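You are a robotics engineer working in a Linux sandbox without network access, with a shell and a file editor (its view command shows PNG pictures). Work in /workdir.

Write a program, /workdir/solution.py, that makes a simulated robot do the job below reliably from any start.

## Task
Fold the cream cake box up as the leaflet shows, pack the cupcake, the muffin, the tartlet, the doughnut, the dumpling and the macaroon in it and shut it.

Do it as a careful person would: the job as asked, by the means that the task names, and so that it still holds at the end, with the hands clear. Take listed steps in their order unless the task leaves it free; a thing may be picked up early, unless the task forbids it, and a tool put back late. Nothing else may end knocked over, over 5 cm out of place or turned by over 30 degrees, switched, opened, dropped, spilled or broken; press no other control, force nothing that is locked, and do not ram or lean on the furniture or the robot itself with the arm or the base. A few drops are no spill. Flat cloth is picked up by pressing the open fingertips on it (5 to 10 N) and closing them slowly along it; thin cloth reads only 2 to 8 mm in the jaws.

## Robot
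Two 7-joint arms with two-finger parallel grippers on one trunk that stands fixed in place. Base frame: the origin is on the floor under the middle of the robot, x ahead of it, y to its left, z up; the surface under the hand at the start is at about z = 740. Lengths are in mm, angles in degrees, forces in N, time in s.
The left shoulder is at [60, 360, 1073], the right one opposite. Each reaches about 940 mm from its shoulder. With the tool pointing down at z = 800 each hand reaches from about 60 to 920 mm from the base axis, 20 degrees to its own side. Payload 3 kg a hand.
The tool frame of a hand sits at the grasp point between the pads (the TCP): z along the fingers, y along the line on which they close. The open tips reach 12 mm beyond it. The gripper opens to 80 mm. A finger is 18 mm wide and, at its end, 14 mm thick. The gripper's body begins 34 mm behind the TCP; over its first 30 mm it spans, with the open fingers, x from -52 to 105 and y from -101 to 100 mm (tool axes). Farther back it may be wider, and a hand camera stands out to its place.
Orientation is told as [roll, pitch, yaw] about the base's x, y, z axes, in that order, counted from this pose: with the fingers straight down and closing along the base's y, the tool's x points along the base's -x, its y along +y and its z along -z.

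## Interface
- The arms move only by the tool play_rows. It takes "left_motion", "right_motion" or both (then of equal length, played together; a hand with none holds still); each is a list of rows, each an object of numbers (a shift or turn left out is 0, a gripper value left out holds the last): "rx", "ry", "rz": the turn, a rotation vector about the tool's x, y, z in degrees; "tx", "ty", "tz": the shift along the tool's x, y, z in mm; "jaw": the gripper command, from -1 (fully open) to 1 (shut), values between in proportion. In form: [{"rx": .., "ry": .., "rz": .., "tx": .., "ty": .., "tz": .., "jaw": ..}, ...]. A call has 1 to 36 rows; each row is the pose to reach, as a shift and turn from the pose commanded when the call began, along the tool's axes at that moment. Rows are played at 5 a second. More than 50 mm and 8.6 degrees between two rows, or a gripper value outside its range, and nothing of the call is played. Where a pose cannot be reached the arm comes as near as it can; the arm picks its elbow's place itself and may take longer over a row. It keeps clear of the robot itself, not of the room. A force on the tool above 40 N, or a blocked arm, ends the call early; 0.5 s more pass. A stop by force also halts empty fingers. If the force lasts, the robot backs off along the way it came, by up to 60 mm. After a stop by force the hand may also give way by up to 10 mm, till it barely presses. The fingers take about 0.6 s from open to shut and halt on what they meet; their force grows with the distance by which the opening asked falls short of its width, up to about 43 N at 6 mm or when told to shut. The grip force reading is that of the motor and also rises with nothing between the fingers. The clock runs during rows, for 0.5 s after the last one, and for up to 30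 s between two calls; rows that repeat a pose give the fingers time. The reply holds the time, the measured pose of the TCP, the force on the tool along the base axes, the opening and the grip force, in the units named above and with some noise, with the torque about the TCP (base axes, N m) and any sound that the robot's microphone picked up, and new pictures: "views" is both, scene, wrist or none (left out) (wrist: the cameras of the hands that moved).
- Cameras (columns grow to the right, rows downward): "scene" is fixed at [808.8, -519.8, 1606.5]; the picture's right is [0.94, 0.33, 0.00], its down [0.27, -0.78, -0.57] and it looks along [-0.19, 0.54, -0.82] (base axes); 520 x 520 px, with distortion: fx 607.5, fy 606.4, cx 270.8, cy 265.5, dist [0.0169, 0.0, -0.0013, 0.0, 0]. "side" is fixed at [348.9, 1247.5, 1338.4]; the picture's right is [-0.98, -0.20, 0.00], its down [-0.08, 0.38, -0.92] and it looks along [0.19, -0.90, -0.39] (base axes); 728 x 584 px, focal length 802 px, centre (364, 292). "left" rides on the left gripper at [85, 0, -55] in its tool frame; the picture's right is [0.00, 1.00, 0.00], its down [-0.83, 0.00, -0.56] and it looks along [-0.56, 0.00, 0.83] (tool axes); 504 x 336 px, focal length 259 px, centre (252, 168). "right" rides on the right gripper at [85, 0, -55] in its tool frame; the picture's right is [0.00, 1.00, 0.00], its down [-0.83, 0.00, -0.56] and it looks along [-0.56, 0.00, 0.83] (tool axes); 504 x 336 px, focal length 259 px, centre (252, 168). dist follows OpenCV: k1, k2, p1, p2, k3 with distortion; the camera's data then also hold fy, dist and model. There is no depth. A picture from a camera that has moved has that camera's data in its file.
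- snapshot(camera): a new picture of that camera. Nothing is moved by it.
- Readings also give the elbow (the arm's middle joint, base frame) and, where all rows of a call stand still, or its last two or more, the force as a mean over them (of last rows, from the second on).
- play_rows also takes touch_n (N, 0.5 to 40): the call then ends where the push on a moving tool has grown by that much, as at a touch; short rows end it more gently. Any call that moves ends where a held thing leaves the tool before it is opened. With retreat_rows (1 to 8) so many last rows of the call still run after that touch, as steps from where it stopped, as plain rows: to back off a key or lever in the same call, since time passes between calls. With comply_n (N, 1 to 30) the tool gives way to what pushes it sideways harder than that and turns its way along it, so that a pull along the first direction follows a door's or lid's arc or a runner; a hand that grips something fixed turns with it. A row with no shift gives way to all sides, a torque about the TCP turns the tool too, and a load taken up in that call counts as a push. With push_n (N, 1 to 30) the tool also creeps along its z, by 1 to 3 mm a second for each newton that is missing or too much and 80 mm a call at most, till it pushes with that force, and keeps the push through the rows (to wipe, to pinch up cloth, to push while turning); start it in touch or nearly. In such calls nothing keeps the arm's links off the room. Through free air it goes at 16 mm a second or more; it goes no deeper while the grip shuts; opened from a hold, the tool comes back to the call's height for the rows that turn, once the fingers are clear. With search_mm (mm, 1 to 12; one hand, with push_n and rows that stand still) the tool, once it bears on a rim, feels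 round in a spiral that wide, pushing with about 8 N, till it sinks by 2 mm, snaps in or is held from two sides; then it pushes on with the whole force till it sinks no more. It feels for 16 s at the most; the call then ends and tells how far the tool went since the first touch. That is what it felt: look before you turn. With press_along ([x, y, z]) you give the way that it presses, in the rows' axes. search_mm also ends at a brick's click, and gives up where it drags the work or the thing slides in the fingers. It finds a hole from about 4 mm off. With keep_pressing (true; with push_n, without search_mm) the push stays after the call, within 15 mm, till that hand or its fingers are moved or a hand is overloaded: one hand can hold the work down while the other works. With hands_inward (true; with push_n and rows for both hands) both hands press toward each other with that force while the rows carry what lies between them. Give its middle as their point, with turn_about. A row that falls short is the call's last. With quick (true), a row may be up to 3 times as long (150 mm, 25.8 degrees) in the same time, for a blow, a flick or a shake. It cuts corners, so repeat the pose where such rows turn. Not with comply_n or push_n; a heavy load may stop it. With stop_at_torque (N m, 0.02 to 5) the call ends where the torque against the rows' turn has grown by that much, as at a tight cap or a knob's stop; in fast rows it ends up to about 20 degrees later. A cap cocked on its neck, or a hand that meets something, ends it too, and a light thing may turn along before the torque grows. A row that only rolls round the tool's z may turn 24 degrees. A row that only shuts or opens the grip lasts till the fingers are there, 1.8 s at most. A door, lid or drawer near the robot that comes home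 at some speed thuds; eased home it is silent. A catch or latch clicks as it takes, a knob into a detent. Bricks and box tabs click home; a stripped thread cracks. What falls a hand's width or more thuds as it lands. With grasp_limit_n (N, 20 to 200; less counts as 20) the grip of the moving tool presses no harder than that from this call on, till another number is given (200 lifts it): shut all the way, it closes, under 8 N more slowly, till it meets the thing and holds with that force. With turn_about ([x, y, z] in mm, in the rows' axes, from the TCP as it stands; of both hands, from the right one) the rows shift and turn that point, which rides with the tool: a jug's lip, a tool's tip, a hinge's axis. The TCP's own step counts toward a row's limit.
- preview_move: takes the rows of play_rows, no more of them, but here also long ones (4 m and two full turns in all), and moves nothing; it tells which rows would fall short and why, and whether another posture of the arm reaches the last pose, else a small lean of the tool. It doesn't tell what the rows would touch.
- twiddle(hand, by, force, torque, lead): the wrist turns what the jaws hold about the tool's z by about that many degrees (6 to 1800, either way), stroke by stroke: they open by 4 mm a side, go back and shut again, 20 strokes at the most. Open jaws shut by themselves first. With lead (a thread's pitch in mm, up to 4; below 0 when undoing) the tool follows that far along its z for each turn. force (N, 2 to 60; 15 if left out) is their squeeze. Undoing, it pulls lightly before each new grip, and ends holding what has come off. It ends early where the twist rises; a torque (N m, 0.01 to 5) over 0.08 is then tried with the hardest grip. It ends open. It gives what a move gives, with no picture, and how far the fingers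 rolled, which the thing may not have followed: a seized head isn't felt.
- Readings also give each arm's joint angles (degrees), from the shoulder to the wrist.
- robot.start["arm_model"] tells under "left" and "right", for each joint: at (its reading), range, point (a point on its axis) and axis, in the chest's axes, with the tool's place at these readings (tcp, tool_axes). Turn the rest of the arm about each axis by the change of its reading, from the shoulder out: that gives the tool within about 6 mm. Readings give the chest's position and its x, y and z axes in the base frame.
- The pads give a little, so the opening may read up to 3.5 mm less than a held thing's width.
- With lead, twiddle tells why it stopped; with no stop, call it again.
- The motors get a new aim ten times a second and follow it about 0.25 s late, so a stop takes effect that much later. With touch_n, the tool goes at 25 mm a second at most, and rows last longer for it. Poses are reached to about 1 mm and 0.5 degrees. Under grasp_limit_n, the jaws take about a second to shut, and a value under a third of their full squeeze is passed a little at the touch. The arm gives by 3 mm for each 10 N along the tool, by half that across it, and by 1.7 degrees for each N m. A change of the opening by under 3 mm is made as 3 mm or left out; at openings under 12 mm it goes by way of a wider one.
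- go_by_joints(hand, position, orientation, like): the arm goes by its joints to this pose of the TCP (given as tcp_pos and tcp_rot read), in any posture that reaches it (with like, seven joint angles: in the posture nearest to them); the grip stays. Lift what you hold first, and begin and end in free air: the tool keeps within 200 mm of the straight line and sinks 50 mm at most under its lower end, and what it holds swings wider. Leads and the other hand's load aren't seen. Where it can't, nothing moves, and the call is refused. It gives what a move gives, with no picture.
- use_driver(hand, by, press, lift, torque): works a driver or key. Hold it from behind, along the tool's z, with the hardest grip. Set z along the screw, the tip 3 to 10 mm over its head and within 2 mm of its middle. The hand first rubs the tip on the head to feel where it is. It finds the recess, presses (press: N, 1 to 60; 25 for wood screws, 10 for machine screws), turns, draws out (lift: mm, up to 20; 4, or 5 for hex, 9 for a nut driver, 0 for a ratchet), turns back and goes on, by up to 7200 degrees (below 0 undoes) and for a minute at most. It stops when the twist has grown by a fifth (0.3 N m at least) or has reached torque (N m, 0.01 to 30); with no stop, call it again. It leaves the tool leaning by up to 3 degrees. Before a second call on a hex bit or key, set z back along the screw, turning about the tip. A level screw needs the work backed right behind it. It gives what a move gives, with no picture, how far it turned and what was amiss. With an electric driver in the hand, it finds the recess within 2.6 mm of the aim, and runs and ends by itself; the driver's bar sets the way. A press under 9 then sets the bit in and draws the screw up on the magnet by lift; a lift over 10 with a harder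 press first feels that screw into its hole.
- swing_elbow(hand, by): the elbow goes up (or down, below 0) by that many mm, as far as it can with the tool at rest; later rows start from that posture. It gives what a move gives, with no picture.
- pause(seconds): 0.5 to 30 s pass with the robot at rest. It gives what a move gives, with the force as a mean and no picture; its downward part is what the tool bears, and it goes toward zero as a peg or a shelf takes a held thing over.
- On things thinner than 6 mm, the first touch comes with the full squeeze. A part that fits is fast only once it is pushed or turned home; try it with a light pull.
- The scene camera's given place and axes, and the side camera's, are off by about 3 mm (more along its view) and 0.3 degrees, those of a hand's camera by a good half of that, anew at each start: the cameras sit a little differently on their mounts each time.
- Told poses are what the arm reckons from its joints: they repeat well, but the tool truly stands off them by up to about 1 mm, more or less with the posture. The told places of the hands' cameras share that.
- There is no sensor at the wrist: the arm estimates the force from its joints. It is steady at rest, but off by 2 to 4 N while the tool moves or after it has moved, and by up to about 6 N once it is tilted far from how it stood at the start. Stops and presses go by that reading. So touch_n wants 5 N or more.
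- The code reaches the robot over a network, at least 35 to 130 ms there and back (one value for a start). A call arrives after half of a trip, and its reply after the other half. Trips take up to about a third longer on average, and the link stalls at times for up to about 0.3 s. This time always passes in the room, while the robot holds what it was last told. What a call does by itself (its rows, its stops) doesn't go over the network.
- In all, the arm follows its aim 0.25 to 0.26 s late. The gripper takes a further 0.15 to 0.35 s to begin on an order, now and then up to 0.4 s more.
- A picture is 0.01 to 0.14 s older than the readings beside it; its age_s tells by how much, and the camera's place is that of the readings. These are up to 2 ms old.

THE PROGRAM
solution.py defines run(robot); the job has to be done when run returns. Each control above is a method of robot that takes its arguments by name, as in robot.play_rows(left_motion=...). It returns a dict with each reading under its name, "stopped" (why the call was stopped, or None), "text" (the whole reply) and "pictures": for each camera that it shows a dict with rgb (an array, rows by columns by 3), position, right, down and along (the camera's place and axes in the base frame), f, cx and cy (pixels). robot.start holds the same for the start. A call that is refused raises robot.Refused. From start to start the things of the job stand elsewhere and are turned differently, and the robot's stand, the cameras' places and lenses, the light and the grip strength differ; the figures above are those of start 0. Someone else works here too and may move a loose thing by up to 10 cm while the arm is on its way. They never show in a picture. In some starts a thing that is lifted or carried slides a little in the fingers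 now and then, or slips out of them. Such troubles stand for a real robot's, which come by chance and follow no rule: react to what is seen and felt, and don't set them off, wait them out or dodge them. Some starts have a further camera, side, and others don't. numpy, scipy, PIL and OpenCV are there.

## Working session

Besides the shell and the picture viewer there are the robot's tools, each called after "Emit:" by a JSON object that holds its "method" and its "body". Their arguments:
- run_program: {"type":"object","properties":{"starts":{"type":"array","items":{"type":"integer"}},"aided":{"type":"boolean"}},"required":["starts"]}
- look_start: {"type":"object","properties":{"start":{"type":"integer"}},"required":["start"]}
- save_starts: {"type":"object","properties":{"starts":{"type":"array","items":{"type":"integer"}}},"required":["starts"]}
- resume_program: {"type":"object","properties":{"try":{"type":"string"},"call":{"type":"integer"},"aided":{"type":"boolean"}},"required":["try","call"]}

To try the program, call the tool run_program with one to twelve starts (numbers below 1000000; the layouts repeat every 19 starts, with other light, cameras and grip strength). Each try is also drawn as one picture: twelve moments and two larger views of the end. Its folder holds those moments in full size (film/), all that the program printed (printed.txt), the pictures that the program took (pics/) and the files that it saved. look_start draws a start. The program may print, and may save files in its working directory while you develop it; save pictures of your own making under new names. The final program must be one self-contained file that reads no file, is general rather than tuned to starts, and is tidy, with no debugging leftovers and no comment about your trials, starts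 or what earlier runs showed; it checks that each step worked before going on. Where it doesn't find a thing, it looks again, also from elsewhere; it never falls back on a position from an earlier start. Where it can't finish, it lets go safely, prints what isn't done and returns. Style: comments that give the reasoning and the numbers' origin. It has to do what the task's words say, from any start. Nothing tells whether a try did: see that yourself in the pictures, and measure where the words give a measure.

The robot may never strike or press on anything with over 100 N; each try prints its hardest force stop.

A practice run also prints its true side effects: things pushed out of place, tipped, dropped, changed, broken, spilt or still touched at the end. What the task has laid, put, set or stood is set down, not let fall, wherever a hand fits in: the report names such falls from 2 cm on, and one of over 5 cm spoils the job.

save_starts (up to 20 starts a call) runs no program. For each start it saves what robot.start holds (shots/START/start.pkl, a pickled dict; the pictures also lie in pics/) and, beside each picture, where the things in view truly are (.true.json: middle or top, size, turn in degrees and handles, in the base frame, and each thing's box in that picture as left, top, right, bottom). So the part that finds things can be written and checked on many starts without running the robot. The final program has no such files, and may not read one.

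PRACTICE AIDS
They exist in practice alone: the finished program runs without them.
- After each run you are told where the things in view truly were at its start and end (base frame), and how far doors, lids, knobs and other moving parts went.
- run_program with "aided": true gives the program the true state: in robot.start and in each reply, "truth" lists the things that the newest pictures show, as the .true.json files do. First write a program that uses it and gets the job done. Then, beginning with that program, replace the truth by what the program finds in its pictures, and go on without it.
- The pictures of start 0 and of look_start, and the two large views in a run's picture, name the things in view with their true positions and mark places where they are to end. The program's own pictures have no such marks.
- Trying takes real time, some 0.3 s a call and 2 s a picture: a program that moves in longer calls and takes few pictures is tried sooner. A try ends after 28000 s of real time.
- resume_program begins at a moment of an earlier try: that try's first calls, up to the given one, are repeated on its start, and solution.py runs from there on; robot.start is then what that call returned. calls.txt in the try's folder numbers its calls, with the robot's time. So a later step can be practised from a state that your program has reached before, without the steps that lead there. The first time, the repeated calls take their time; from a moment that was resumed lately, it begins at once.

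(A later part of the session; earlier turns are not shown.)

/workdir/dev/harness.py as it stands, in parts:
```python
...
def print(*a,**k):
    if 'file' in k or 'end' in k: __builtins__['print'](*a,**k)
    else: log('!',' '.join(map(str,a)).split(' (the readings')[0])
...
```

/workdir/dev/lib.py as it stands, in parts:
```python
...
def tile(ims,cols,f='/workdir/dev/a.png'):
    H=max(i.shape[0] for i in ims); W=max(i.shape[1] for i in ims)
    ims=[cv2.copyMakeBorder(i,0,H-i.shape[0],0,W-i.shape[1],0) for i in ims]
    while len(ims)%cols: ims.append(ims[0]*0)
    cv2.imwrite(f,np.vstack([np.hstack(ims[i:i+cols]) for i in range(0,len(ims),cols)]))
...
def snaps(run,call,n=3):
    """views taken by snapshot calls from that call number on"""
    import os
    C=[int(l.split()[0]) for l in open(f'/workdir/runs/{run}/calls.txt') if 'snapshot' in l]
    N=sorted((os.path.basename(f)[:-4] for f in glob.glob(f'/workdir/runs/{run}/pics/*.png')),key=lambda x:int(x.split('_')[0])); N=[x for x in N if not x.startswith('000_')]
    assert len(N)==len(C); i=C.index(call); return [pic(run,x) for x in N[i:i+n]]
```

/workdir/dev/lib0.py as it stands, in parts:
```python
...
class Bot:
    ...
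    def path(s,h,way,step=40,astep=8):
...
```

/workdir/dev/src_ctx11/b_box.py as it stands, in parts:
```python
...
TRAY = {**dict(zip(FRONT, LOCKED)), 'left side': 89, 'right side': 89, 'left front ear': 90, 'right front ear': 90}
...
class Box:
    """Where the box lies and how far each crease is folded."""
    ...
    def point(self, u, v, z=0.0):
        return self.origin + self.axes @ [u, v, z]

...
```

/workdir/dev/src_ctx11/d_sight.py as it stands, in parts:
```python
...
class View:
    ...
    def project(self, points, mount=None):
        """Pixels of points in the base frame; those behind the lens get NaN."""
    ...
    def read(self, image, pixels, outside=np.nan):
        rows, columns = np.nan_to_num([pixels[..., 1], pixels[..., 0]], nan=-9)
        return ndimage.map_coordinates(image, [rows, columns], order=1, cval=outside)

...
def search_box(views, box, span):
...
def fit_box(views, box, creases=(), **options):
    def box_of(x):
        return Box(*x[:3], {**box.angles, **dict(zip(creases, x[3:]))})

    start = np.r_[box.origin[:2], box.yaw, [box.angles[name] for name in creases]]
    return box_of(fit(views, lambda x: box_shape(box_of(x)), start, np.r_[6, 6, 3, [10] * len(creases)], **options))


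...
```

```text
truly, at the end (base frame, mm): cream cake box middle [571.0, 119.0, 741.0], turned -6.0 degrees; cupcake middle [573.0, 153.0, 757.0], turned -93.0 degrees; cream cake box inside top [571.0, 121.0, 743.0], turned -6.0 degrees; muffin middle [618.0, 94.0, 758.0], turned 9.0 degrees; tartlet middle [628.0, 146.0, 755.0], turned 9.0 degrees; doughnut middle [519.0, 156.0, 757.0], turned -1.0 degrees; dumpling middle [570.0, 101.0, 758.0], turned -97.0 degrees; macaroon middle [513.0, 105.0, 758.0], turned 150.0 degrees; cream cake box back wall middle [579.0, 196.0, 763.0], turned to 88.0 degrees (shut 90.0, open 0.0); cream cake box left back ear middle [504.0, 200.0, 763.0], turned to 89.4 degrees (shut 90.0, open 0.0); cream cake box right back ear middle [653.0, 184.0, 763.0], turned to 89.4 degrees (shut 90.0, open 0.0); cream cake box lid middle [572.0, 126.0, 781.0], turned to 94.6 degrees (shut 90.0, open 0.0); cream cake box left lid wing middle [477.0, 133.0, 765.0], turned to 88.6 degrees (shut 90.0, open 0.0); cream cake box right lid wing middle [666.0, 114.0, 765.0], turned to 87.5 degrees (shut 90.0, open 0.0); cream cake box left side middle [472.0, 129.0, 763.0], turned to 89.5 degrees (shut 90.0, open 0.0); cream cake box right side middle [670.0, 109.0, 763.0], turned to 89.5 degrees (shut 90.0, open 0.0)
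truly, parts that move: cream cake box left side turns from 90 (shut) to 0 (open) degrees: 0 at the start, -0.1 to 149.2 on the way, 89.5 at the end; cream cake box left back ear turns from 90 (shut) to 0 (open) degrees: 0 at the start, -32 to 141 on the way, 89.4 at the end; cream cake box left front ear turns from 90 (shut) to 0 (open) degrees: -0 at the start, -31.4 to 129.8 on the way, 89.5 at the end; cream cake box back wall turns from 90 (shut) to 0 (open) degrees: -0 at the start, -0.1 to 90.6 on the way, 88 at the end; cream cake box front wall turns from 90 (shut) to 0 (open) degrees: -0 at the start, -0.1 to 90.6 on the way, 89.3 at the end; cream cake box wall top turns from 90 (shut) to 0 (open) degrees: -0 at the start, -0 to 98.2 on the way, 87.2 at the end; cream cake box left lid wing turns from 90 (shut) to 0 (open) degrees: 0 at the start, 0 to 152.8 on the way, 88.6 at the end; cream cake box inner wall turns from 90 (shut) to 0 (open) degrees: 0 at the start, -1.4 to 105.7 on the way, 91.9 at the end
The box is folded, packed and shut.

start 219: the program ran to its end; ended at 1482 s after 917 calls; force stops 0; side effects: none; picture: runs/134_start219/film.png
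truly, at the start (base frame, mm): cream cake box middle [636.0, 64.0, 741.0], turned -12.0 degrees; cupcake middle [492.0, -150.0, 754.0], turned -154.0 degrees; cream cake box inside top [637.0, 65.0, 743.0], turned -12.0 degrees; muffin middle [591.0, -185.0, 755.0], turned -128.0 degrees; tartlet middle [471.0, -275.0, 752.0], turned 101.0 degrees; doughnut middle [559.0, -358.0, 754.0], turned 46.0 degrees; dumpling middle [818.0, -194.0, 755.0], turned 92.0 degrees; macaroon middle [716.0, -247.0, 755.0], turned -104.0 degrees; cream cake box left side middle [518.0, 89.0, 741.0], turned to 0.0 degrees (shut 90.0, open 0.0); cream cake box left front ear middle [497.0, -9.0, 741.0], turned to -0.0 degrees (shut 90.0, open 0.0); cream cake box front wall middle [615.0, -33.0, 741.0], turned to -0.0 degrees (shut 90.0, open 0.0); cream cake box wall top middle [610.0, -57.0, 741.0], turned to -0.0 degrees (shut 90.0, open 0.0); cream cake box left back ear middle [539.0, 184.0, 741.0], turned to 0.0 degrees (shut 90.0, open 0.0); cream cake box inner wall middle [605.0, -81.0, 741.0], turned to 0.0 degrees (shut 90.0, open 0.0); cream cake box back wall middle [657.0, 160.0, 741.0], turned to -0.0 degrees (shut 90.0, open 0.0); cream cake box right side middle [754.0, 38.0, 741.0], turned to 0.0 degrees (shut 90.0, open 0.0)
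truly, at the end (base frame, mm): cream cake box middle [616.0, 81.0, 741.0], turned -4.0 degrees; cupcake middle [618.0, 115.0, 757.0], turned -154.0 degrees; cream cake box inside top [616.0, 83.0, 743.0], turned -4.0 degrees; muffin middle [674.0, 108.0, 758.0], turned -128.0 degrees; tartlet middle [669.0, 57.0, 755.0], turned 101.0 degrees; doughnut middle [559.0, 63.0, 757.0], turned 46.0 degrees; dumpling middle [614.0, 61.0, 758.0], turned 107.0 degrees; macaroon middle [561.0, 115.0, 758.0], turned -105.0 degrees; cream cake box back wall middle [621.0, 159.0, 763.0], turned to 87.0 degrees (shut 90.0, open 0.0); cream cake box right back ear middle [695.0, 150.0, 763.0], turned to 89.3 degrees (shut 90.0, open 0.0); cream cake box left back ear middle [546.0, 160.0, 763.0], turned to 89.3 degrees (shut 90.0, open 0.0); cream cake box lid middle [616.0, 89.0, 784.0], turned to 93.2 degrees (shut 90.0, open 0.0); cream cake box right lid wing middle [711.0, 79.0, 768.0], turned to 87.6 degrees (shut 90.0, open 0.0); cream cake box left lid wing middle [521.0, 92.0, 768.0], turned to 87.7 degrees (shut 90.0, open 0.0); cream cake box right side middle [715.0, 74.0, 763.0], turned to 89.1 degrees (shut 90.0, open 0.0); cream cake box left side middle [516.0, 88.0, 763.0], turned to 89.1 degrees (shut 90.0, open 0.0)
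truly, parts that move: cream cake box left side turns from 90 (shut) to 0 (open) degrees: 0 at the start, 0 to 151.9 on the way, 89.1 at the end; cream cake box left front ear turns from 90 (shut) to 0 (open) degrees: -0 at the start, -41.7 to 128.5 on the way, 89.5 at the end; cream cake box front wall turns from 90 (shut) to 0 (open) degrees: -0 at the start, -0.1 to 90.6 on the way, 89.3 at the end; cream cake box wall top turns from 90 (shut) to 0 (open) degrees: -0 at the start, -0 to 98.5 on the way, 86.1 at the end; cream cake box left back ear turns from 90 (shut) to 0 (open) degrees: 0 at the start, -42.2 to 142.8 on the way, 89.3 at the end; cream cake box inner wall turns from 90 (shut) to 0 (open) degrees: 0 at the start, -1.4 to 107.2 on the way, 92.9 at the end; cream cake box back wall turns from 90 (shut) to 0 (open) degrees: -0 at the start, -0.2 to 90.6 on the way, 87 at the end; cream cake box right side turns from 90 (shut) to 0 (open) degrees: 0 at the start, 0 to 154.6 on the way, 89.1 at the end
Setback: the hands found no room at the left side
Setback: the hands found no room at the right front ear
The box is folded, packed and shut.

start 220: the program ran to its end; ended at 1599 s after 881 calls; force stops 0; side effects: none; picture: runs/134_start220/film.png
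truly, at the start (base frame, mm): cream cake box middle [644.0, 217.0, 741.0], turned -1.0 degrees; cupcake middle [617.0, -25.0, 754.0], turned -24.0 degrees; cream cake box inside top [644.0, 219.0, 743.0], turned -1.0 degrees; muffin middle [699.0, -112.0, 755.0], turned -17.0 degrees; tartlet middle [734.0, -22.0, 752.0], turned 41.0 degrees; doughnut middle [691.0, -238.0, 754.0], turned -2.0 degrees; dumpling middle [807.0, -196.0, 755.0], turned -13.0 degrees; macaroon middle [787.0, -117.0, 755.0], turned -7.0 degrees; cream cake box left side middle [524.0, 220.0, 741.0], turned to 0.0 degrees (shut 90.0, open 0.0); cream cake box front wall middle [642.0, 119.0, 741.0], turned to -0.0 degrees (shut 90.0, open 0.0); cream cake box left front ear middle [521.0, 120.0, 741.0], turned to -0.0 degrees (shut 90.0, open 0.0); cream cake box wall top middle [641.0, 94.0, 741.0], turned to -0.0 degrees (shut 90.0, open 0.0); cream cake box back wall middle [647.0, 315.0, 741.0], turned to -0.0 degrees (shut 90.0, open 0.0); cream cake box left back ear middle [526.0, 318.0, 741.0], turned to 0.0 degrees (shut 90.0, open 0.0); cream cake box inner wall middle [641.0, 70.0, 741.0], turned to 0.0 degrees (shut 90.0, open 0.0); cream cake box right side middle [765.0, 214.0, 741.0], turned to 0.0 degrees (shut 90.0, open 0.0)
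truly, at the end (base frame, mm): cream cake box middle [626.0, 152.0, 741.0], turned -5.0 degrees; cupcake middle [628.0, 185.0, 757.0], turned -23.0 degrees; cream cake box inside top [626.0, 153.0, 743.0], turned -5.0 degrees; muffin middle [572.0, 188.0, 758.0], turned -18.0 degrees; tartlet middle [679.0, 177.0, 755.0], turned 10.0 degrees; doughnut middle [569.0, 134.0, 757.0], turned -2.0 degrees; dumpling middle [672.0, 126.0, 758.0], turned -13.0 degrees; macaroon middle [623.0, 132.0, 758.0], turned -7.0 degrees; cream cake box back wall middle [633.0, 228.0, 763.0], turned to 88.9 degrees (shut 90.0, open 0.0); cream cake box left back ear middle [558.0, 232.0, 763.0], turned to 89.5 degrees (shut 90.0, open 0.0); cream cake box right back ear middle [707.0, 218.0, 763.0], turned to 89.4 degrees (shut 90.0, open 0.0); cream cake box lid middle [626.0, 157.0, 782.0], turned to 92.7 degrees (shut 90.0, open 0.0); cream cake box left lid wing middle [531.0, 164.0, 766.0], turned to 87.4 degrees (shut 90.0, open 0.0); cream cake box right lid wing middle [721.0, 146.0, 766.0], turned to 87.7 degrees (shut 90.0, open 0.0); cream cake box left side middle [527.0, 161.0, 763.0], turned to 89.3 degrees (shut 90.0, open 0.0); cream cake box right side middle [725.0, 142.0, 763.0], turned to 89.3 degrees (shut 90.0, open 0.0)
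truly, parts that move: cream cake box left side turns from 90 (shut) to 0 (open) degrees: 0 at the start, -0.1 to 146 on the way, 89.3 at the end; cream cake box front wall turns from 90 (shut) to 0 (open) degrees: -0 at the start, -0 to 90.5 on the way, 89.4 at the end; cream cake box left front ear turns from 90 (shut) to 0 (open) degrees: -0 at the start, -22.5 to 126.9 on the way, 89.5 at the end; cream cake box wall top turns from 90 (shut) to 0 (open) degrees: -0 at the start, -0 to 98.3 on the way, 82.3 at the end; cream cake box back wall turns from 90 (shut) to 0 (open) degrees: -0 at the start, -0.1 to 90.6 on the way, 88.9 at the end; cream cake box left back ear turns from 90 (shut) to 0 (open) degrees: 0 at the start, -22.9 to 142.5 on the way, 89.5 at the end; cream cake box inner wall turns from 90 (shut) to 0 (open) degrees: 0 at the start, -1.4 to 104.5 on the way, 96.7 at the end; cream cake box right side turns from 90 (shut) to 0 (open) degrees: 0 at the start, 0 to 149.6 on the way, 89.3 at the end
Setback: a pose was out of reach
Setback: the hands found no room at the right front ear
Setback: a pose was out of reach
Setback: the hands found no room at the front wall
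The box is folded, packed and shut.

start 221: the program ran to its end; ended at 815 s after 455 calls; force stops 1, the hardest at 43 N; side effects: none; picture: runs/134_start221/film.png
truly, at the start (base frame, mm): cream cake box middle [446.0, 203.0, 741.0], turned 10.0 degrees; cupcake middle [546.0, -21.0, 754.0], turned -180.0 degrees; cream cake box inside top [446.0, 205.0, 743.0], turned 10.0 degrees; muffin middle [700.0, -76.0, 755.0], turned -105.0 degrees; tartlet middle [432.0, -41.0, 752.0], turned 107.0 degrees; doughnut middle [639.0, 24.0, 754.0], turned -96.0 degrees; dumpling middle [374.0, -175.0, 755.0], turned -96.0 degrees; macaroon middle [512.0, -107.0, 755.0], turned -8.0 degrees; leaflet middle [757.0, 306.0, 873.0], turned -88.0 degrees; cream cake box right side middle [565.0, 223.0, 741.0], turned to 0.0 degrees (shut 90.0, open 0.0); cream cake box right back ear middle [549.0, 319.0, 741.0], turned to 0.0 degrees (shut 90.0, open 0.0); cream cake box right front ear middle [582.0, 124.0, 741.0], turned to -0.0 degrees (shut 90.0, open 0.0); cream cake box back wall middle [430.0, 300.0, 741.0], turned to -0.0 degrees (shut 90.0, open 0.0); cream cake box right lid wing middle [523.0, 413.0, 741.0], turned to 0.0 degrees (shut 90.0, open 0.0); cream cake box front wall middle [463.0, 106.0, 741.0], turned to -0.0 degrees (shut 90.0, open 0.0); cream cake box wall top middle [467.0, 82.0, 741.0], turned to -0.0 degrees (shut 90.0, open 0.0)
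truly, at the end (base frame, mm): cream cake box middle [458.0, 236.0, 742.0], turned 2.0 degrees; cupcake middle [546.0, -21.0, 754.0], turned -180.0 degrees; cream cake box inside top [457.0, 237.0, 743.0], turned 2.0 degrees; muffin middle [700.0, -76.0, 755.0], turned -105.0 degrees; tartlet middle [432.0, -41.0, 752.0], turned 107.0 degrees; doughnut middle [639.0, 24.0, 754.0], turned -96.0 degrees; dumpling middle [374.0, -175.0, 755.0], turned -96.0 degrees; macaroon middle [512.0, -107.0, 755.0], turned -8.0 degrees; cream cake box lid middle [451.0, 427.0, 741.0], turned to 0.1 degrees (shut 90.0, open 0.0); cream cake box lid flap middle [448.0, 515.0, 742.0], turned to 0.0 degrees (shut 90.0, open 0.0); cream cake box wall top middle [461.0, 120.0, 747.0], turned to 154.7 degrees (shut 90.0, open 0.0); cream cake box inner wall middle [461.0, 144.0, 747.0], turned to 22.1 degrees (shut 90.0, open 0.0); cream cake box front wall middle [461.0, 137.0, 744.0], turned to 5.9 degrees (shut 90.0, open 0.0); cream cake box right lid wing middle [562.0, 433.0, 742.0], turned to 0.0 degrees (shut 90.0, open 0.0); cream cake box left front ear middle [382.0, 171.0, 766.0], turned to 113.2 degrees (shut 90.0, open 0.0); cream cake box left lid wing middle [340.0, 426.0, 742.0], turned to 0.1 degrees (shut 90.0, open 0.0)
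truly, parts that move: cream cake box right side turns from 90 (shut) to 0 (open) degrees: 0 at the start, 0 to 154 on the way, 81.9 at the end; cream cake box right back ear turns from 90 (shut) to 0 (open) degrees: 0 at the start, -56.7 to 140.6 on the way, 80.4 at the end; cream cake box right front ear turns from 90 (shut) to 0 (open) degrees: -0 at the start, -56.7 to 127.6 on the way, 113.2 at the end; cream cake box back wall turns from 90 (shut) to 0 (open) degrees: -0 at the start, -0.3 to 0.1 on the way, -0.1 at the end; cream cake box right lid wing turns from 90 (shut) to 0 (open) degrees: 0 at the start, 0 to 0 on the way, 0 at the end; cream cake box front wall turns from 90 (shut) to 0 (open) degrees: -0 at the start, -0.1 to 27.3 on the way, 5.9 at the end; cream cake box wall top turns from 90 (shut) to 0 (open) degrees: -0 at the start, -0 to 157.8 on the way, 154.7 at the end; cream cake box left back ear turns from 90 (shut) to 0 (open) degrees: 0 at the start, -55.4 to 141.6 on the way, 80.9 at the end
Setback: stopped in row 28 (left hand): the force on the tool passed its limit at 43 N (the readings are from after the stop); the commanded pose is now the measured one
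Setback: the hands found no room at the left back ear
Looking again: the box is not to be made out
Looking again: the box is not to be made out
Looking again: the box is not to be made out
Not done, since the work cannot be seen: folding the box, packing the pastries, shutting the lid

start 222: the program ran to its end; ended at 1481 s after 851 calls; force stops 0; side effects: none; picture: runs/134_start222/film.png
truly, at the start (base frame, mm): cream cake box middle [542.0, 266.0, 741.0], turned 20.0 degrees; cupcake middle [765.0, 52.0, 754.0], turned -128.0 degrees; cream cake box inside top [541.0, 267.0, 743.0], turned 20.0 degrees; muffin middle [559.0, -162.0, 755.0], turned -108.0 degrees; tartlet middle [483.0, 46.0, 752.0], turned 27.0 degrees; doughnut middle [751.0, -133.0, 754.0], turned 15.0 degrees; dumpling middle [629.0, -7.0, 755.0], turned -81.0 degrees; macaroon middle [670.0, -116.0, 755.0], turned -106.0 degrees; cream cake box front wall middle [575.0, 173.0, 741.0], turned to -0.0 degrees (shut 90.0, open 0.0); cream cake box wall top middle [584.0, 150.0, 741.0], turned to -0.0 degrees (shut 90.0, open 0.0); cream cake box inner wall middle [592.0, 127.0, 741.0], turned to 0.0 degrees (shut 90.0, open 0.0); cream cake box left side middle [428.0, 225.0, 741.0], turned to 0.0 degrees (shut 90.0, open 0.0); cream cake box right side middle [656.0, 306.0, 741.0], turned to 0.0 degrees (shut 90.0, open 0.0); cream cake box back wall middle [509.0, 358.0, 741.0], turned to -0.0 degrees (shut 90.0, open 0.0); cream cake box left front ear middle [462.0, 130.0, 741.0], turned to -0.0 degrees (shut 90.0, open 0.0); cream cake box right front ear middle [689.0, 212.0, 741.0], turned to -0.0 degrees (shut 90.0, open 0.0)
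truly, at the end (base frame, mm): cream cake box middle [519.0, 216.0, 741.0], turned -2.0 degrees; cupcake middle [464.0, 249.0, 757.0], turned -129.0 degrees; cream cake box inside top [519.0, 217.0, 743.0], turned -2.0 degrees; muffin middle [571.0, 193.0, 758.0], turned -108.0 degrees; tartlet middle [520.0, 246.0, 755.0], turned 27.0 degrees; doughnut middle [466.0, 197.0, 757.0], turned 15.0 degrees; dumpling middle [575.0, 246.0, 758.0], turned -81.0 degrees; macaroon middle [518.0, 196.0, 758.0], turned -107.0 degrees; cream cake box back wall middle [522.0, 293.0, 763.0], turned to 87.2 degrees (shut 90.0, open 0.0); cream cake box right back ear middle [596.0, 286.0, 763.0], turned to 89.3 degrees (shut 90.0, open 0.0); cream cake box left back ear middle [447.0, 292.0, 763.0], turned to 89.3 degrees (shut 90.0, open 0.0); cream cake box lid middle [519.0, 223.0, 782.0], turned to 95.1 degrees (shut 90.0, open 0.0); cream cake box right lid wing middle [614.0, 217.0, 765.0], turned to 88.9 degrees (shut 90.0, open 0.0); cream cake box left lid wing middle [424.0, 224.0, 765.0], turned to 87.8 degrees (shut 90.0, open 0.0); cream cake box right side middle [618.0, 212.0, 763.0], turned to 89.6 degrees (shut 90.0, open 0.0); cream cake box left side middle [420.0, 219.0, 763.0], turned to 89.6 degrees (shut 90.0, open 0.0)
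truly, parts that move: cream cake box front wall turns from 90 (shut) to 0 (open) degrees: -0 at the start, -0.1 to 90.6 on the way, 89.3 at the end; cream cake box wall top turns from 90 (shut) to 0 (open) degrees: -0 at the start, -0 to 98.3 on the way, 86.6 at the end; cream cake box inner wall turns from 90 (shut) to 0 (open) degrees: 0 at the start, -0.9 to 105.8 on the way, 92.4 at the end; cream cake box left side turns from 90 (shut) to 0 (open) degrees: 0 at the start, -0.1 to 148.8 on the way, 89.6 at the end; cream cake box right side turns from 90 (shut) to 0 (open) degrees: 0 at the start, 0 to 150.2 on the way, 89.6 at the end; cream cake box back wall turns from 90 (shut) to 0 (open) degrees: -0 at the start, -0.1 to 90.6 on the way, 87.2 at the end; cream cake box left front ear turns from 90 (shut) to 0 (open) degrees: -0 at the start, -29.9 to 128.3 on the way, 89.5 at the end; cream cake box right front ear turns from 90 (shut) to 0 (open) degrees: -0 at the start, -42.6 to 125.1 on the way, 89.5 at the end
The box is folded, packed and shut.
```

```bash
cd /workdir && cat dev/lib.py; ls runs/134_start209 runs/134_start209/film; ls runs/134_start209/pics | tail -50 | grep png | paste -sd' '; tail -75 runs/134_start209/calls.txt | awk '{printf "%s %s %s|",$1,$2,substr($4,1,4)}'
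```

```text
import glob,pickle,json,time,sys
exec(''.join(open(f).read() for f in sorted(glob.glob('/workdir/src/[a-y]_*.py'))))
np.set_printoptions(suppress=True,linewidth=200,precision=1)
def draw(view,shapes,sc=1.5,pts=()):
    im=cv2.resize(np.ascontiguousarray(np.asarray(view.picture['rgb'])[...,::-1]),None,fx=sc,fy=sc,interpolation=cv2.INTER_CUBIC)
    for sh in shapes:
        px=view.project(np.vstack(sh)); mix,P,out=view.silhouette(sh,px); e=view.edges(P,out,3)
        for q,x in zip(P,e): cv2.circle(im,tuple(int(round(v)) for v in (q+.5)*sc-.5),1,(255,0,0) if abs(x)<1.2 else (0,0,255),-1)
    for p in pts:
        for q in view.project(p):
            if np.isfinite(q).all(): cv2.circle(im,tuple(int(round(v)) for v in (q+.5)*sc-.5),1,(255,0,255),-1)
    return im
def tile(ims,cols,f='/workdir/dev/a.png'):
    H=max(i.shape[0] for i in ims); W=max(i.shape[1] for i in ims)
    ims=[cv2.copyMakeBorder(i,0,H-i.shape[0],0,W-i.shape[1],0) for i in ims]
    while len(ims)%cols: ims.append(ims[0]*0)
    cv2.imwrite(f,np.vstack([np.hstack(ims[i:i+cols]) for i in range(0,len(ims),cols)]))
def shot(n,cams=('scene','left','right')):
    s=pickle.load(open(f'/workdir/shots/{n}/start.pkl','rb')); T={t['name']:t for c in('scene','side','left','right') for t in json.load(open(f'/workdir/shots/{n}/pics/000_{c}.true.json'))['things']}
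    return [View(c,s['pictures'][c],np.zeros(6)) for c in cams],T,s
FOOD=('cupcake','muffin','tartlet','doughnut','dumpling','macaroon')
def load(run,v):
    d=pickle.load(open(f'/workdir/runs/{run}/v{v:03}.pkl','rb')); st=d['state']
    class R:
        Refused=KeyError
        start=dict(st['reply'],arm_model=st['arm_model'])
        def preview_move(s,**k): return {'text':''}
    s=Job(R()); s.aim={h:Pose(*p) for h,p in st['aim'].items()}; s.box=Box(*st['box']); s.__dict__.update(st['keep'])
    return s,[View(n,p,s.mounts[n]) for n,p in d['pics'].items()],d['T']
def pic(run,name):
    p=json.load(open(f'/workdir/runs/{run}/pics/{name}.json')); p['rgb']=cv2.imread(f'/workdir/runs/{run}/pics/{name}.png')[...,::-1]; p['position']=np.array(p['position'])
    return View(name.split('_')[1],p,np.zeros(6))
def snaps(run,call,n=3):
    """views taken by snapshot calls from that call number on"""
    import os
    C=[int(l.split()[0]) for l in open(f'/workdir/runs/{run}/calls.txt') if 'snapshot' in l]
    N=sorted((os.path.basename(f)[:-4] for f in glob.glob(f'/workdir/runs/{run}/pics/*.png')),key=lambda x:int(x.split('_')[0])); N=[x for x in N if not x.startswith('000_')]
    assert len(N)==len(C); i=C.index(call); return [pic(run,x) for x in N[i:i+n]]
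runs/134_start209:
calls.txt
film
film.png
pics
printed.txt
solution.py

runs/134_start209/film:
00_0s.png
01_47s.png
02_108s.png
03_180s.png
04_257s.png
05_345s.png
06_460s.png
07_514s.png
08_591s.png
09_661s.png
10_791s.png
11_808s.png
370_right.png 392_scene.png 393_left.png 394_right.png 402_scene.png 403_right.png 431_scene.png 432_left.png 433_right.png 441_scene.png 442_right.png 470_scene.png 471_left.png 472_right.png 480_scene.png 481_right.png 509_scene.png 510_left.png 511_right.png 516_scene.png 517_left.png 518_right.png 523_scene.png 524_left.png 525_right.png
415 690.6 play|416 691.8 play|417 693.0 play|418 694.2 play|419 695.4 play|420 696.6 play|421 698.8 play|422 701.5 play|423 705.2 play|424 708.0 play|425 710.4 play|426 714.0 play|427 715.4 play|428 717.4 play|429 717.5 prev|430 720.9 play|431 724.9 play|432 726.0 paus|433 726.1 snap|434 726.2 snap|435 726.3 snap|436 730.3 prev|437 730.4 prev|438 733.6 play|439 737.0 play|440 737.1 prev|441 740.3 play|442 741.5 play|443 741.6 snap|444 741.7 snap|445 742.8 play|446 746.2 play|447 747.7 play|448 748.7 play|449 750.5 play|450 751.7 play|451 752.9 play|452 754.1 play|453 755.3 play|454 756.5 play|455 757.7 play|456 758.9 play|457 760.1 play|458 761.3 play|459 763.5 play|460 766.3 play|461 769.8 play|462 772.6 play|463 775.0 play|464 778.6 play|465 780.0 play|466 782.0 play|467 782.2 prev|468 785.6 play|469 789.6 play|470 790.7 paus|471 790.8 snap|472 790.9 snap|473 791.0 snap|474 793.0 prev|475 794.1 play|476 795.3 play|477 796.4 paus|478 796.5 snap|479 796.6 snap|480 796.7 snap|481 798.9 prev|482 800.0 play|483 801.2 play|484 802.4 paus|485 802.4 snap|486 802.5 snap|487 802.7 snap|488 806.0 play|489 807.5 play|
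```

```bash
cd /workdir && ls runs/134_start209/pics | grep png | tail -32 | paste -sd' '; python3 - <<'E'
exec(open('/workdir/dev/lib.py').read())
import os
r='134_start209'
N=sorted((os.path.basename(f)[:-4] for f in glob.glob(f'runs/{r}/pics/*_right.png')),key=lambda x:int(x.split('_')[0]))
print(N[-12:])
ims=[cv2.imread(f'runs/{r}/pics/{n}.png') for n in N[-11:-2]]
tile(ims,3)
E
```

```text
335_right.png 343_scene.png 344_right.png 359_scene.png 360_left.png 361_right.png 369_scene.png 370_right.png 392_scene.png 393_left.png 394_right.png 402_scene.png 403_right.png 431_scene.png 432_left.png 433_right.png 441_scene.png 442_right.png 470_scene.png 471_left.png 472_right.png 480_scene.png 481_right.png 509_scene.png 510_left.png 511_right.png 516_scene.png 517_left.png 518_right.png 523_scene.png 524_left.png 525_right.png
['344_right', '361_right', '370_right', '394_right', '403_right', '433_right', '442_right', '472_right', '481_right', '511_right', '518_right', '525_right']
```

View /workdir/dev/a.png

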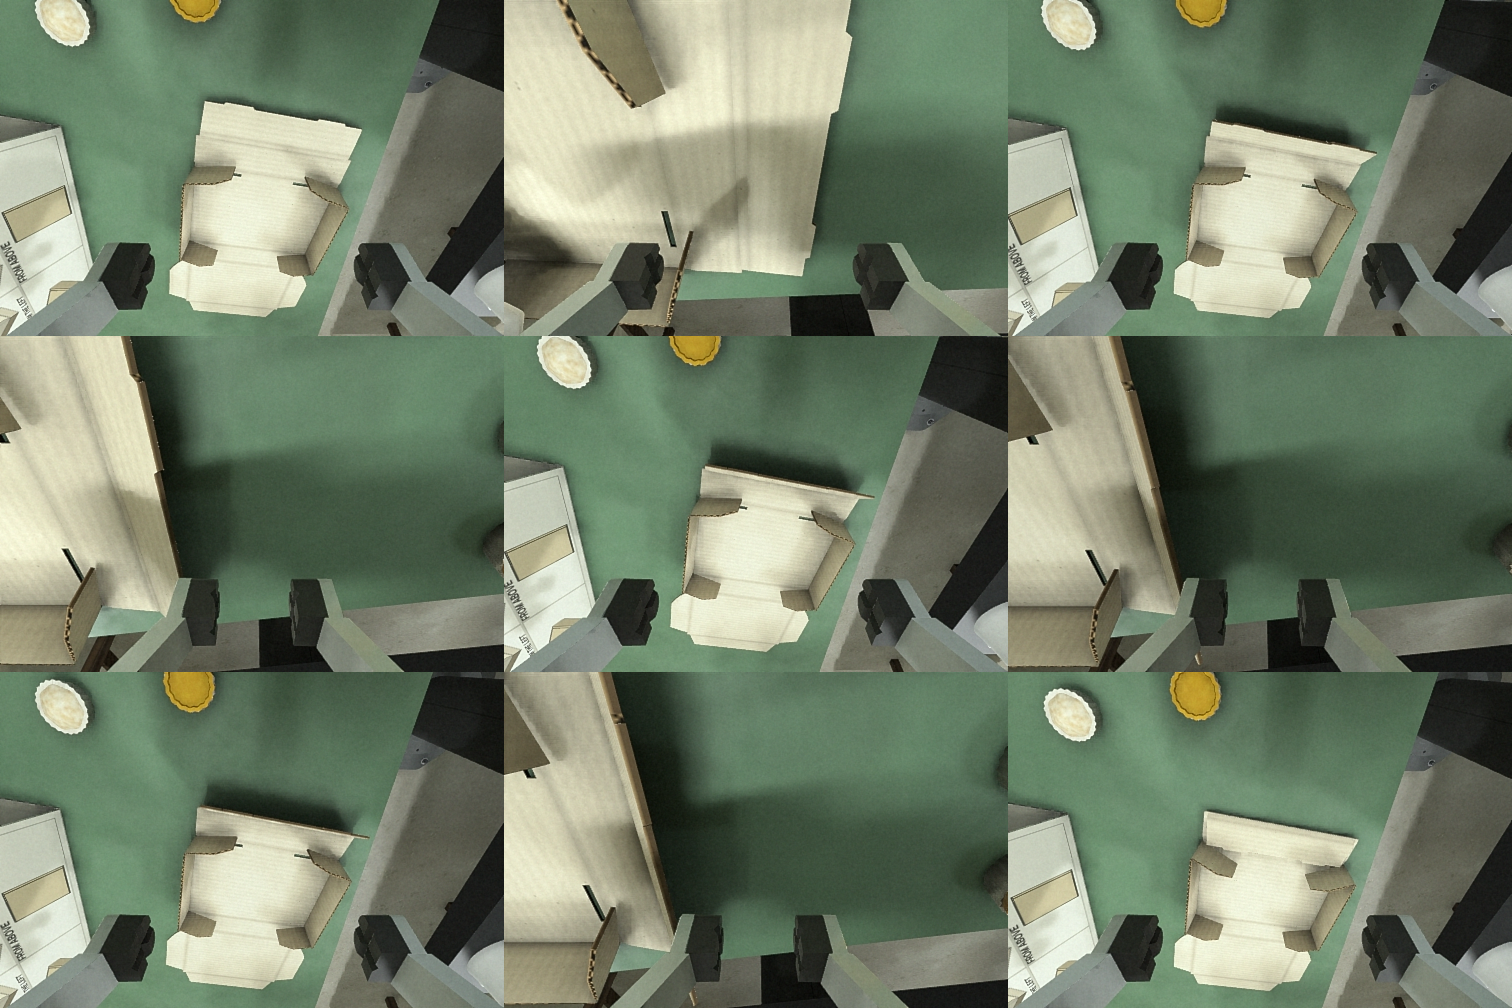

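```bash
cd /workdir && tail -135 runs/134_start212/calls.txt | awk '{printf "%s %s %s|",$1,$2,substr($4,1,2)}'; python3 - <<'E'
exec(open('/workdir/dev/lib.py').read())
import os
r='134_start212'
N=sorted((os.path.basename(f)[:-4] for f in glob.glob(f'runs/{r}/pics/*_scene.png')),key=lambda x:int(x.split('_')[0]))
print(N[-16:])
ims=[cv2.imread(f'runs/{r}/pics/{n}.png')[60:440,100:480] for n in N[-14:-2]]
tile(ims,4)
E
```

```text
804 1440.1 pa|805 1441.2 pa|806 1442.3 pa|807 1444.2 pl|808 1444.3 sn|809 1450.7 pl|810 1450.8 sn|811 1450.9 sn|812 1451.1 sn|813 1453.4 pl|814 1456.2 pl|815 1456.4 pr|816 1460.7 pl|817 1465.1 pl|818 1466.2 pa|819 1466.3 sn|820 1466.5 sn|821 1466.6 sn|822 1467.5 pr|823 1467.6 pr|824 1470.4 pl|825 1476.5 pl|826 1476.6 pr|827 1478.4 pl|828 1479.9 pl|829 1480.0 sn|830 1480.1 sn|831 1481.2 pl|832 1483.4 pl|833 1489.0 pl|834 1493.7 pa|835 1497.5 pl|836 1499.3 pl|837 1499.5 pr|838 1506.3 pl|839 1509.9 pl|840 1511.1 pa|841 1511.2 sn|842 1511.3 sn|843 1511.4 sn|844 1512.9 pr|845 1513.0 pr|846 1517.0 pl|847 1521.1 pl|848 1521.2 sn|849 1521.3 sn|850 1522.6 pl|851 1526.8 pl|852 1527.8 pl|853 1529.4 pl|854 1530.6 pl|855 1534.4 pl|856 1534.6 pr|857 1538.2 pl|858 1541.7 pl|859 1542.8 pa|860 1542.9 sn|861 1543.0 sn|862 1543.2 sn|863 1544.7 pr|864 1544.8 pr|865 1548.4 pl|866 1552.5 pl|867 1552.6 sn|868 1552.7 sn|869 1554.0 pl|870 1558.3 pl|871 1559.5 pl|872 1561.1 pl|873 1562.3 pl|874 1566.1 pl|875 1566.3 pr|876 1570.2 pl|877 1573.8 pl|878 1574.9 pa|879 1575.0 sn|880 1575.1 sn|881 1575.3 sn|882 1576.9 pr|883 1577.0 pr|884 1580.6 pl|885 1584.8 pl|886 1585.0 sn|887 1585.1 sn|888 1586.4 pl|889 1590.6 pl|890 1591.7 pl|891 1593.2 pl|892 1594.1 pl|893 1595.3 pl|894 1599.1 pl|895 1599.3 pr|896 1602.7 pl|897 1606.3 pl|898 1607.4 pa|899 1607.5 sn|900 1607.7 sn|901 1607.8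 sn|902 1609.4 pr|903 1609.6 pr|904 1613.2 pl|905 1617.2 pl|906 1617.3 sn|907 1617.4 sn|908 1618.7 pl|909 1623.0 pl|910 1624.1 pl|911 1625.5 pl|912 1627.9 pl|913 1630.0 pl|914 1632.0 pl|915 1635.8 pl|916 1635.9 pr|917 1639.3 pl|918 1642.8 pl|919 1643.9 pa|920 1644.0 sn|921 1644.1 sn|922 1644.2 sn|923 1645.8 pr|924 1647.0 pl|925 1648.2 pl|926 1649.3 pa|927 1649.5 sn|928 1649.6 sn|929 1649.7 sn|930 1651.3 pr|931 1652.5 pl|932 1653.7 pl|933 1654.8 pa|934 1654.9 sn|935 1655.1 sn|936 1655.2 sn|937 1658.2 pl|938 1659.8 pl|['826_scene', '830_scene', '844_scene', '853_scene', '863_scene', '875_scene', '882_scene', '894_scene', '901_scene', '913_scene', '920_scene', '933_scene', '940_scene', '954_scene', '961_scene', '968_scene']
```

View /workdir/dev/a.png

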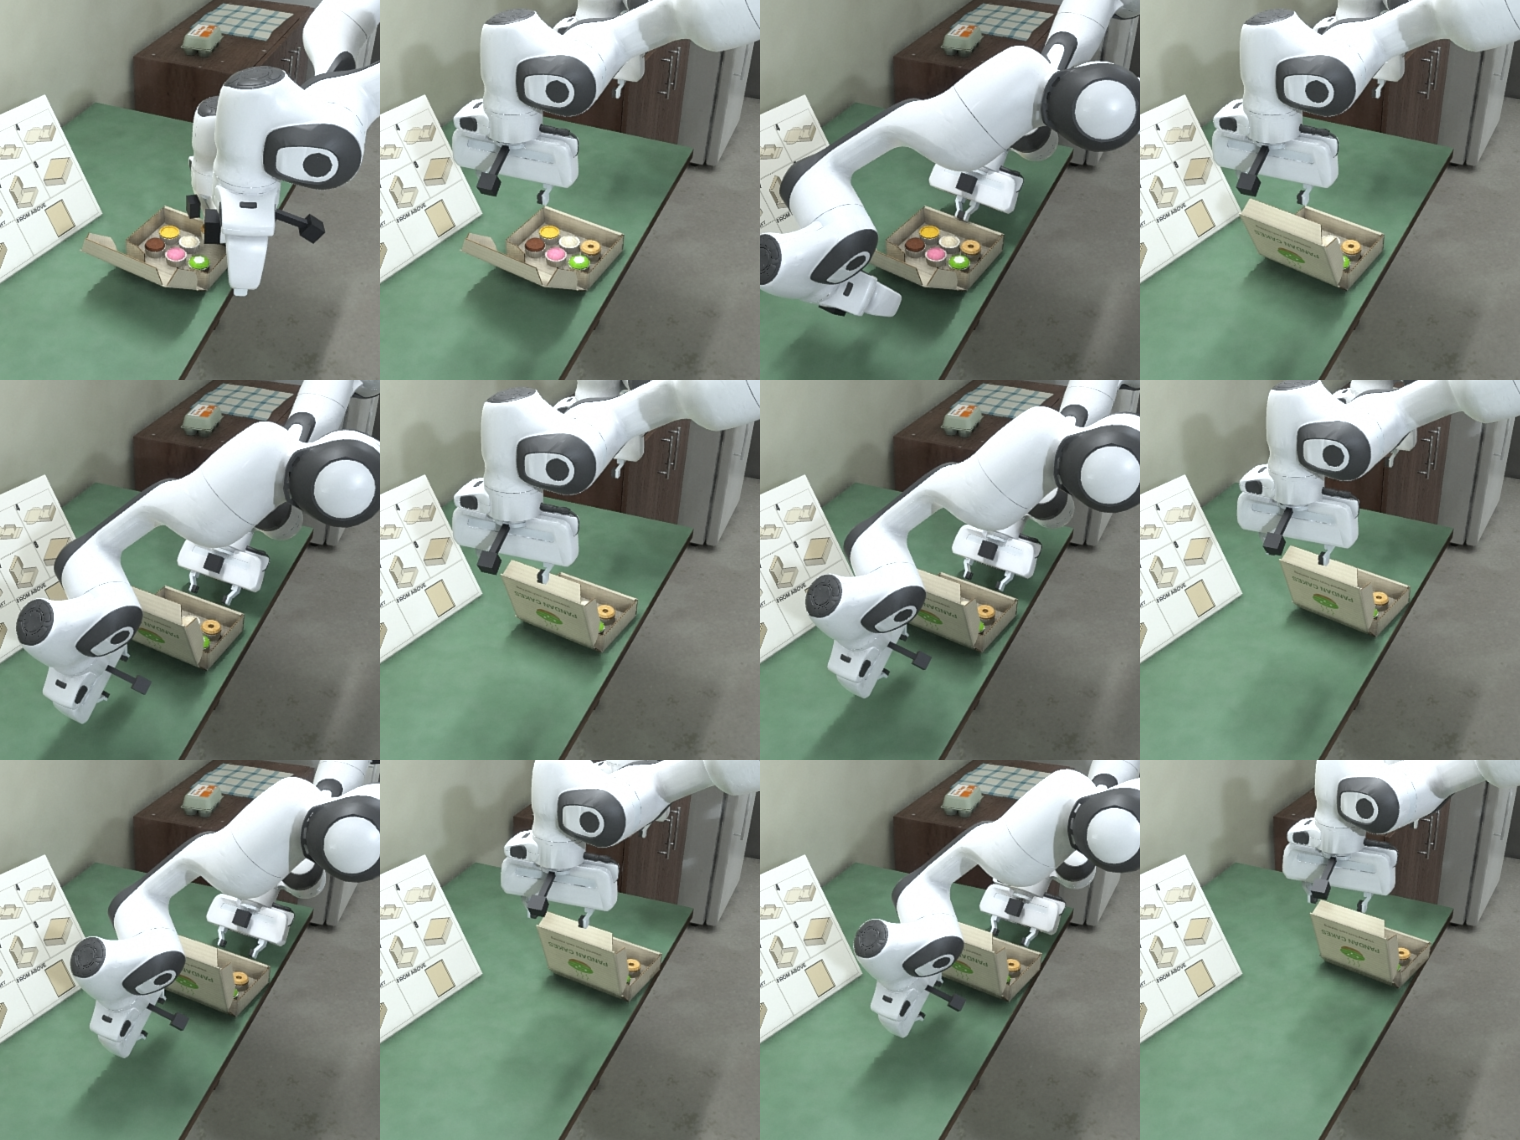

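```bash
cd /workdir && python3 - <<'E'
exec(open('/workdir/dev/lib.py').read())
r='134_start212'
ims=[]
for c in (819,841,860):
    V=snaps(r,c)
    b=Box(600,100,-5,{**Box(0,0,0).angles,**TRAY,'left back ear':82,'right back ear':82,'left lid wing':85,'right lid wing':85,'lid flap':45,'back wall':45 if c==819 else 55,'lid':5 if c==819 else 20})
    b=fit_box(V,search_box(V,b,(160,160,24)),['back wall','lid']);b=fit_box(V,b,['back wall','lid','left lid wing','right lid wing','lid flap'])
    print(c,b.origin,b.yaw,{k:round(v) for k,v in b.angles.items() if 'lid' in k or 'back w' in k})
    for v in V[1:]:
        m=v.project(b.point(0,60,40)); x,y=int(np.clip(m[0]-140,0,224)),int(np.clip(m[1]-110,0,116))
        ims.append(cv2.resize(np.ascontiguousarray(v.picture['rgb'][y:y+220,x:x+280,::-1]),None,fx=1.8,fy=1.8,interpolation=cv2.INTER_CUBIC))
tile(ims[::2]+ims[1::2],3)
E
```

```text
819 [643.6 135.3 740. ] 17.018569771093457 {'back wall': 45, 'lid': 5, 'lid flap': 44, 'left lid wing': 79, 'right lid wing': 81}
841 [622.5 117.7 740. ] -11.821866614139795 {'back wall': 44, 'lid': 28, 'lid flap': 45, 'left lid wing': 89, 'right lid wing': 82}
860 [610.2  53.2 740. ] -12.498603832398834 {'back wall': 45, 'lid': 25, 'lid flap': 48, 'left lid wing': 84, 'right lid wing': 80}
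```

View /workdir/dev/a.png

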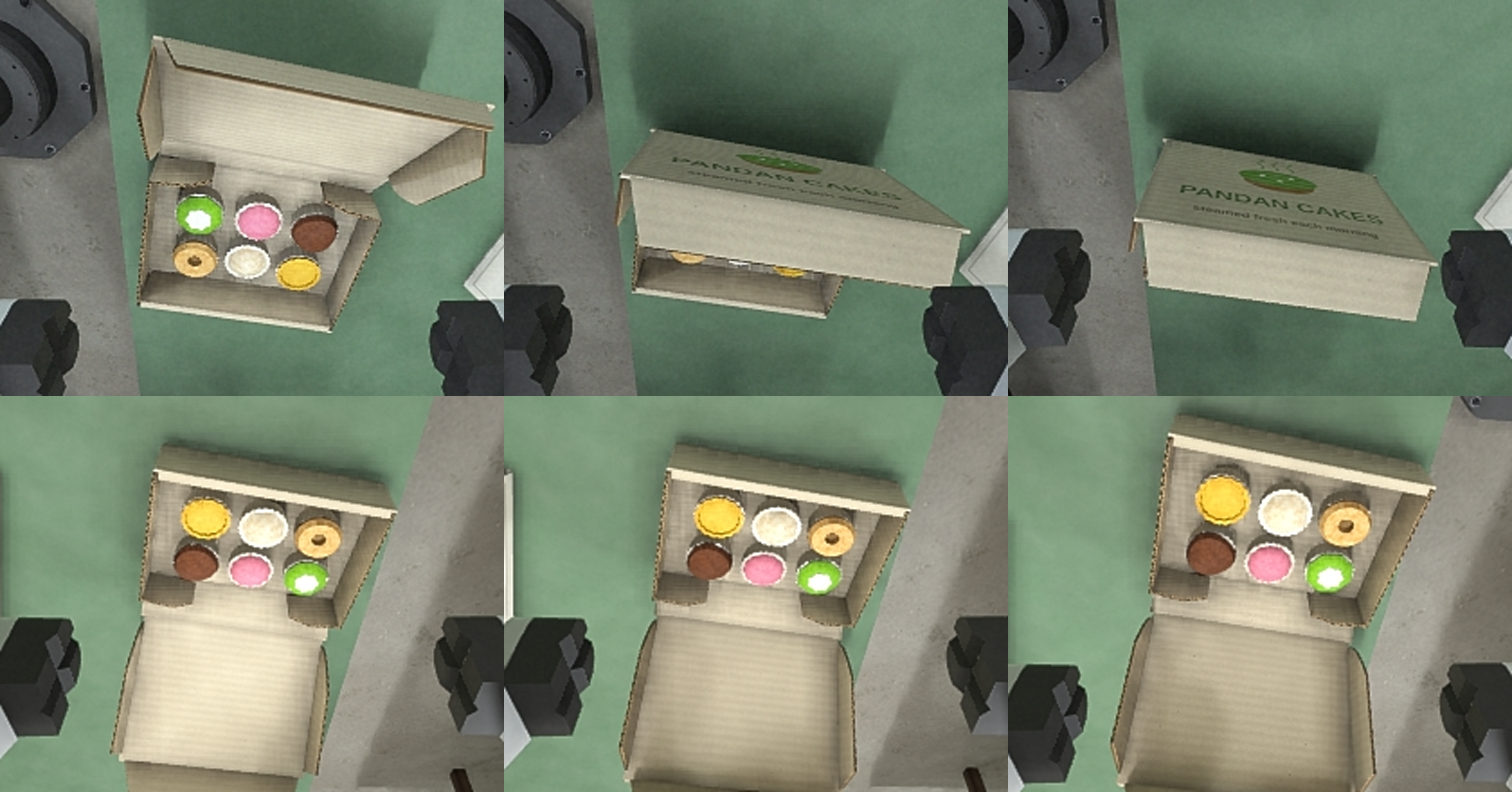

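```bash
cd /workdir && cat > dev/strokes.py <<'E'
# strokes.py run : calls of an unaided run grouped by looks (look = pause + 3 snapshots)
import sys
L=[l.split() for l in open(f'/workdir/runs/{sys.argv[1]}/calls.txt') if l.split()[0].isdigit()]
a,b=(int(x) for x in (sys.argv[2:4] or (0,99999)))
s='';t0=0;i=0
while i<len(L):
    n,t,k=int(L[i][0]),float(L[i][1]),L[i][3]
    if k=='pause' and [x[3] for x in L[i+1:i+4]]==['snapshot']*3:
        if a<=n<=b: print(s,'-> LOOK',n,t)
        s=''; i+=4; t0=float(L[i-1][1]); continue
    s+={'play_rows':f' {t-t0:.0f}','pause':f' w{t-t0:.0f}','snapshot':'*','preview_move':'?'}.get(k,' '+k); t0=t; i+=1
E
python3 dev/strokes.py 134_start212 380 660
```

```text
?? 7 4? 3 1** 3 8 1 3 2? 7 4 -> LOOK 384 756.8
?? 5 3? 3 1** 2 1 1 1 2 2 3 w4 2 1 2? 4 4 -> LOOK 411 803.1
?? 4 3? 3 1** 4 8 w5 2 2 2? 3 4 -> LOOK 433 846.3
?? 7 4? 3 1** 3 8 2 3 2? 7 4 -> LOOK 454 892.8
?? 4 3? 3 1** 2 1 1 1 2 3 4 w4 2 1 2? 4 4 -> LOOK 481 940.0
?? 3 3? 3 1** 4 7 w5 2 2 2? 3 4 -> LOOK 503 984.2
?? 3 3? 3 1** 3 1 1 2 1 3 w4 2 1 2? 5 4 -> LOOK 529 1029.3
?? 5 3? 3 1** 3 8 2 2 2? 3 4 -> LOOK 550 1071.0
?? 2 7? 2 1** 2 2 5 w1 4 2? 6 3 -> LOOK 572 1112.1
?? 3 2 w1** 2 w1** 3 4 w1 w1 w1 3 w1 w1 w1 2* 4*** 2 3? 3 4 -> LOOK 607 1160.9
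?? 3 3 w1** 2 w1** 3 4 w1 w1 w1 3 w1 w1 w1 2* 5*** 2 3? 3 4 -> LOOK 642 1210.5
```

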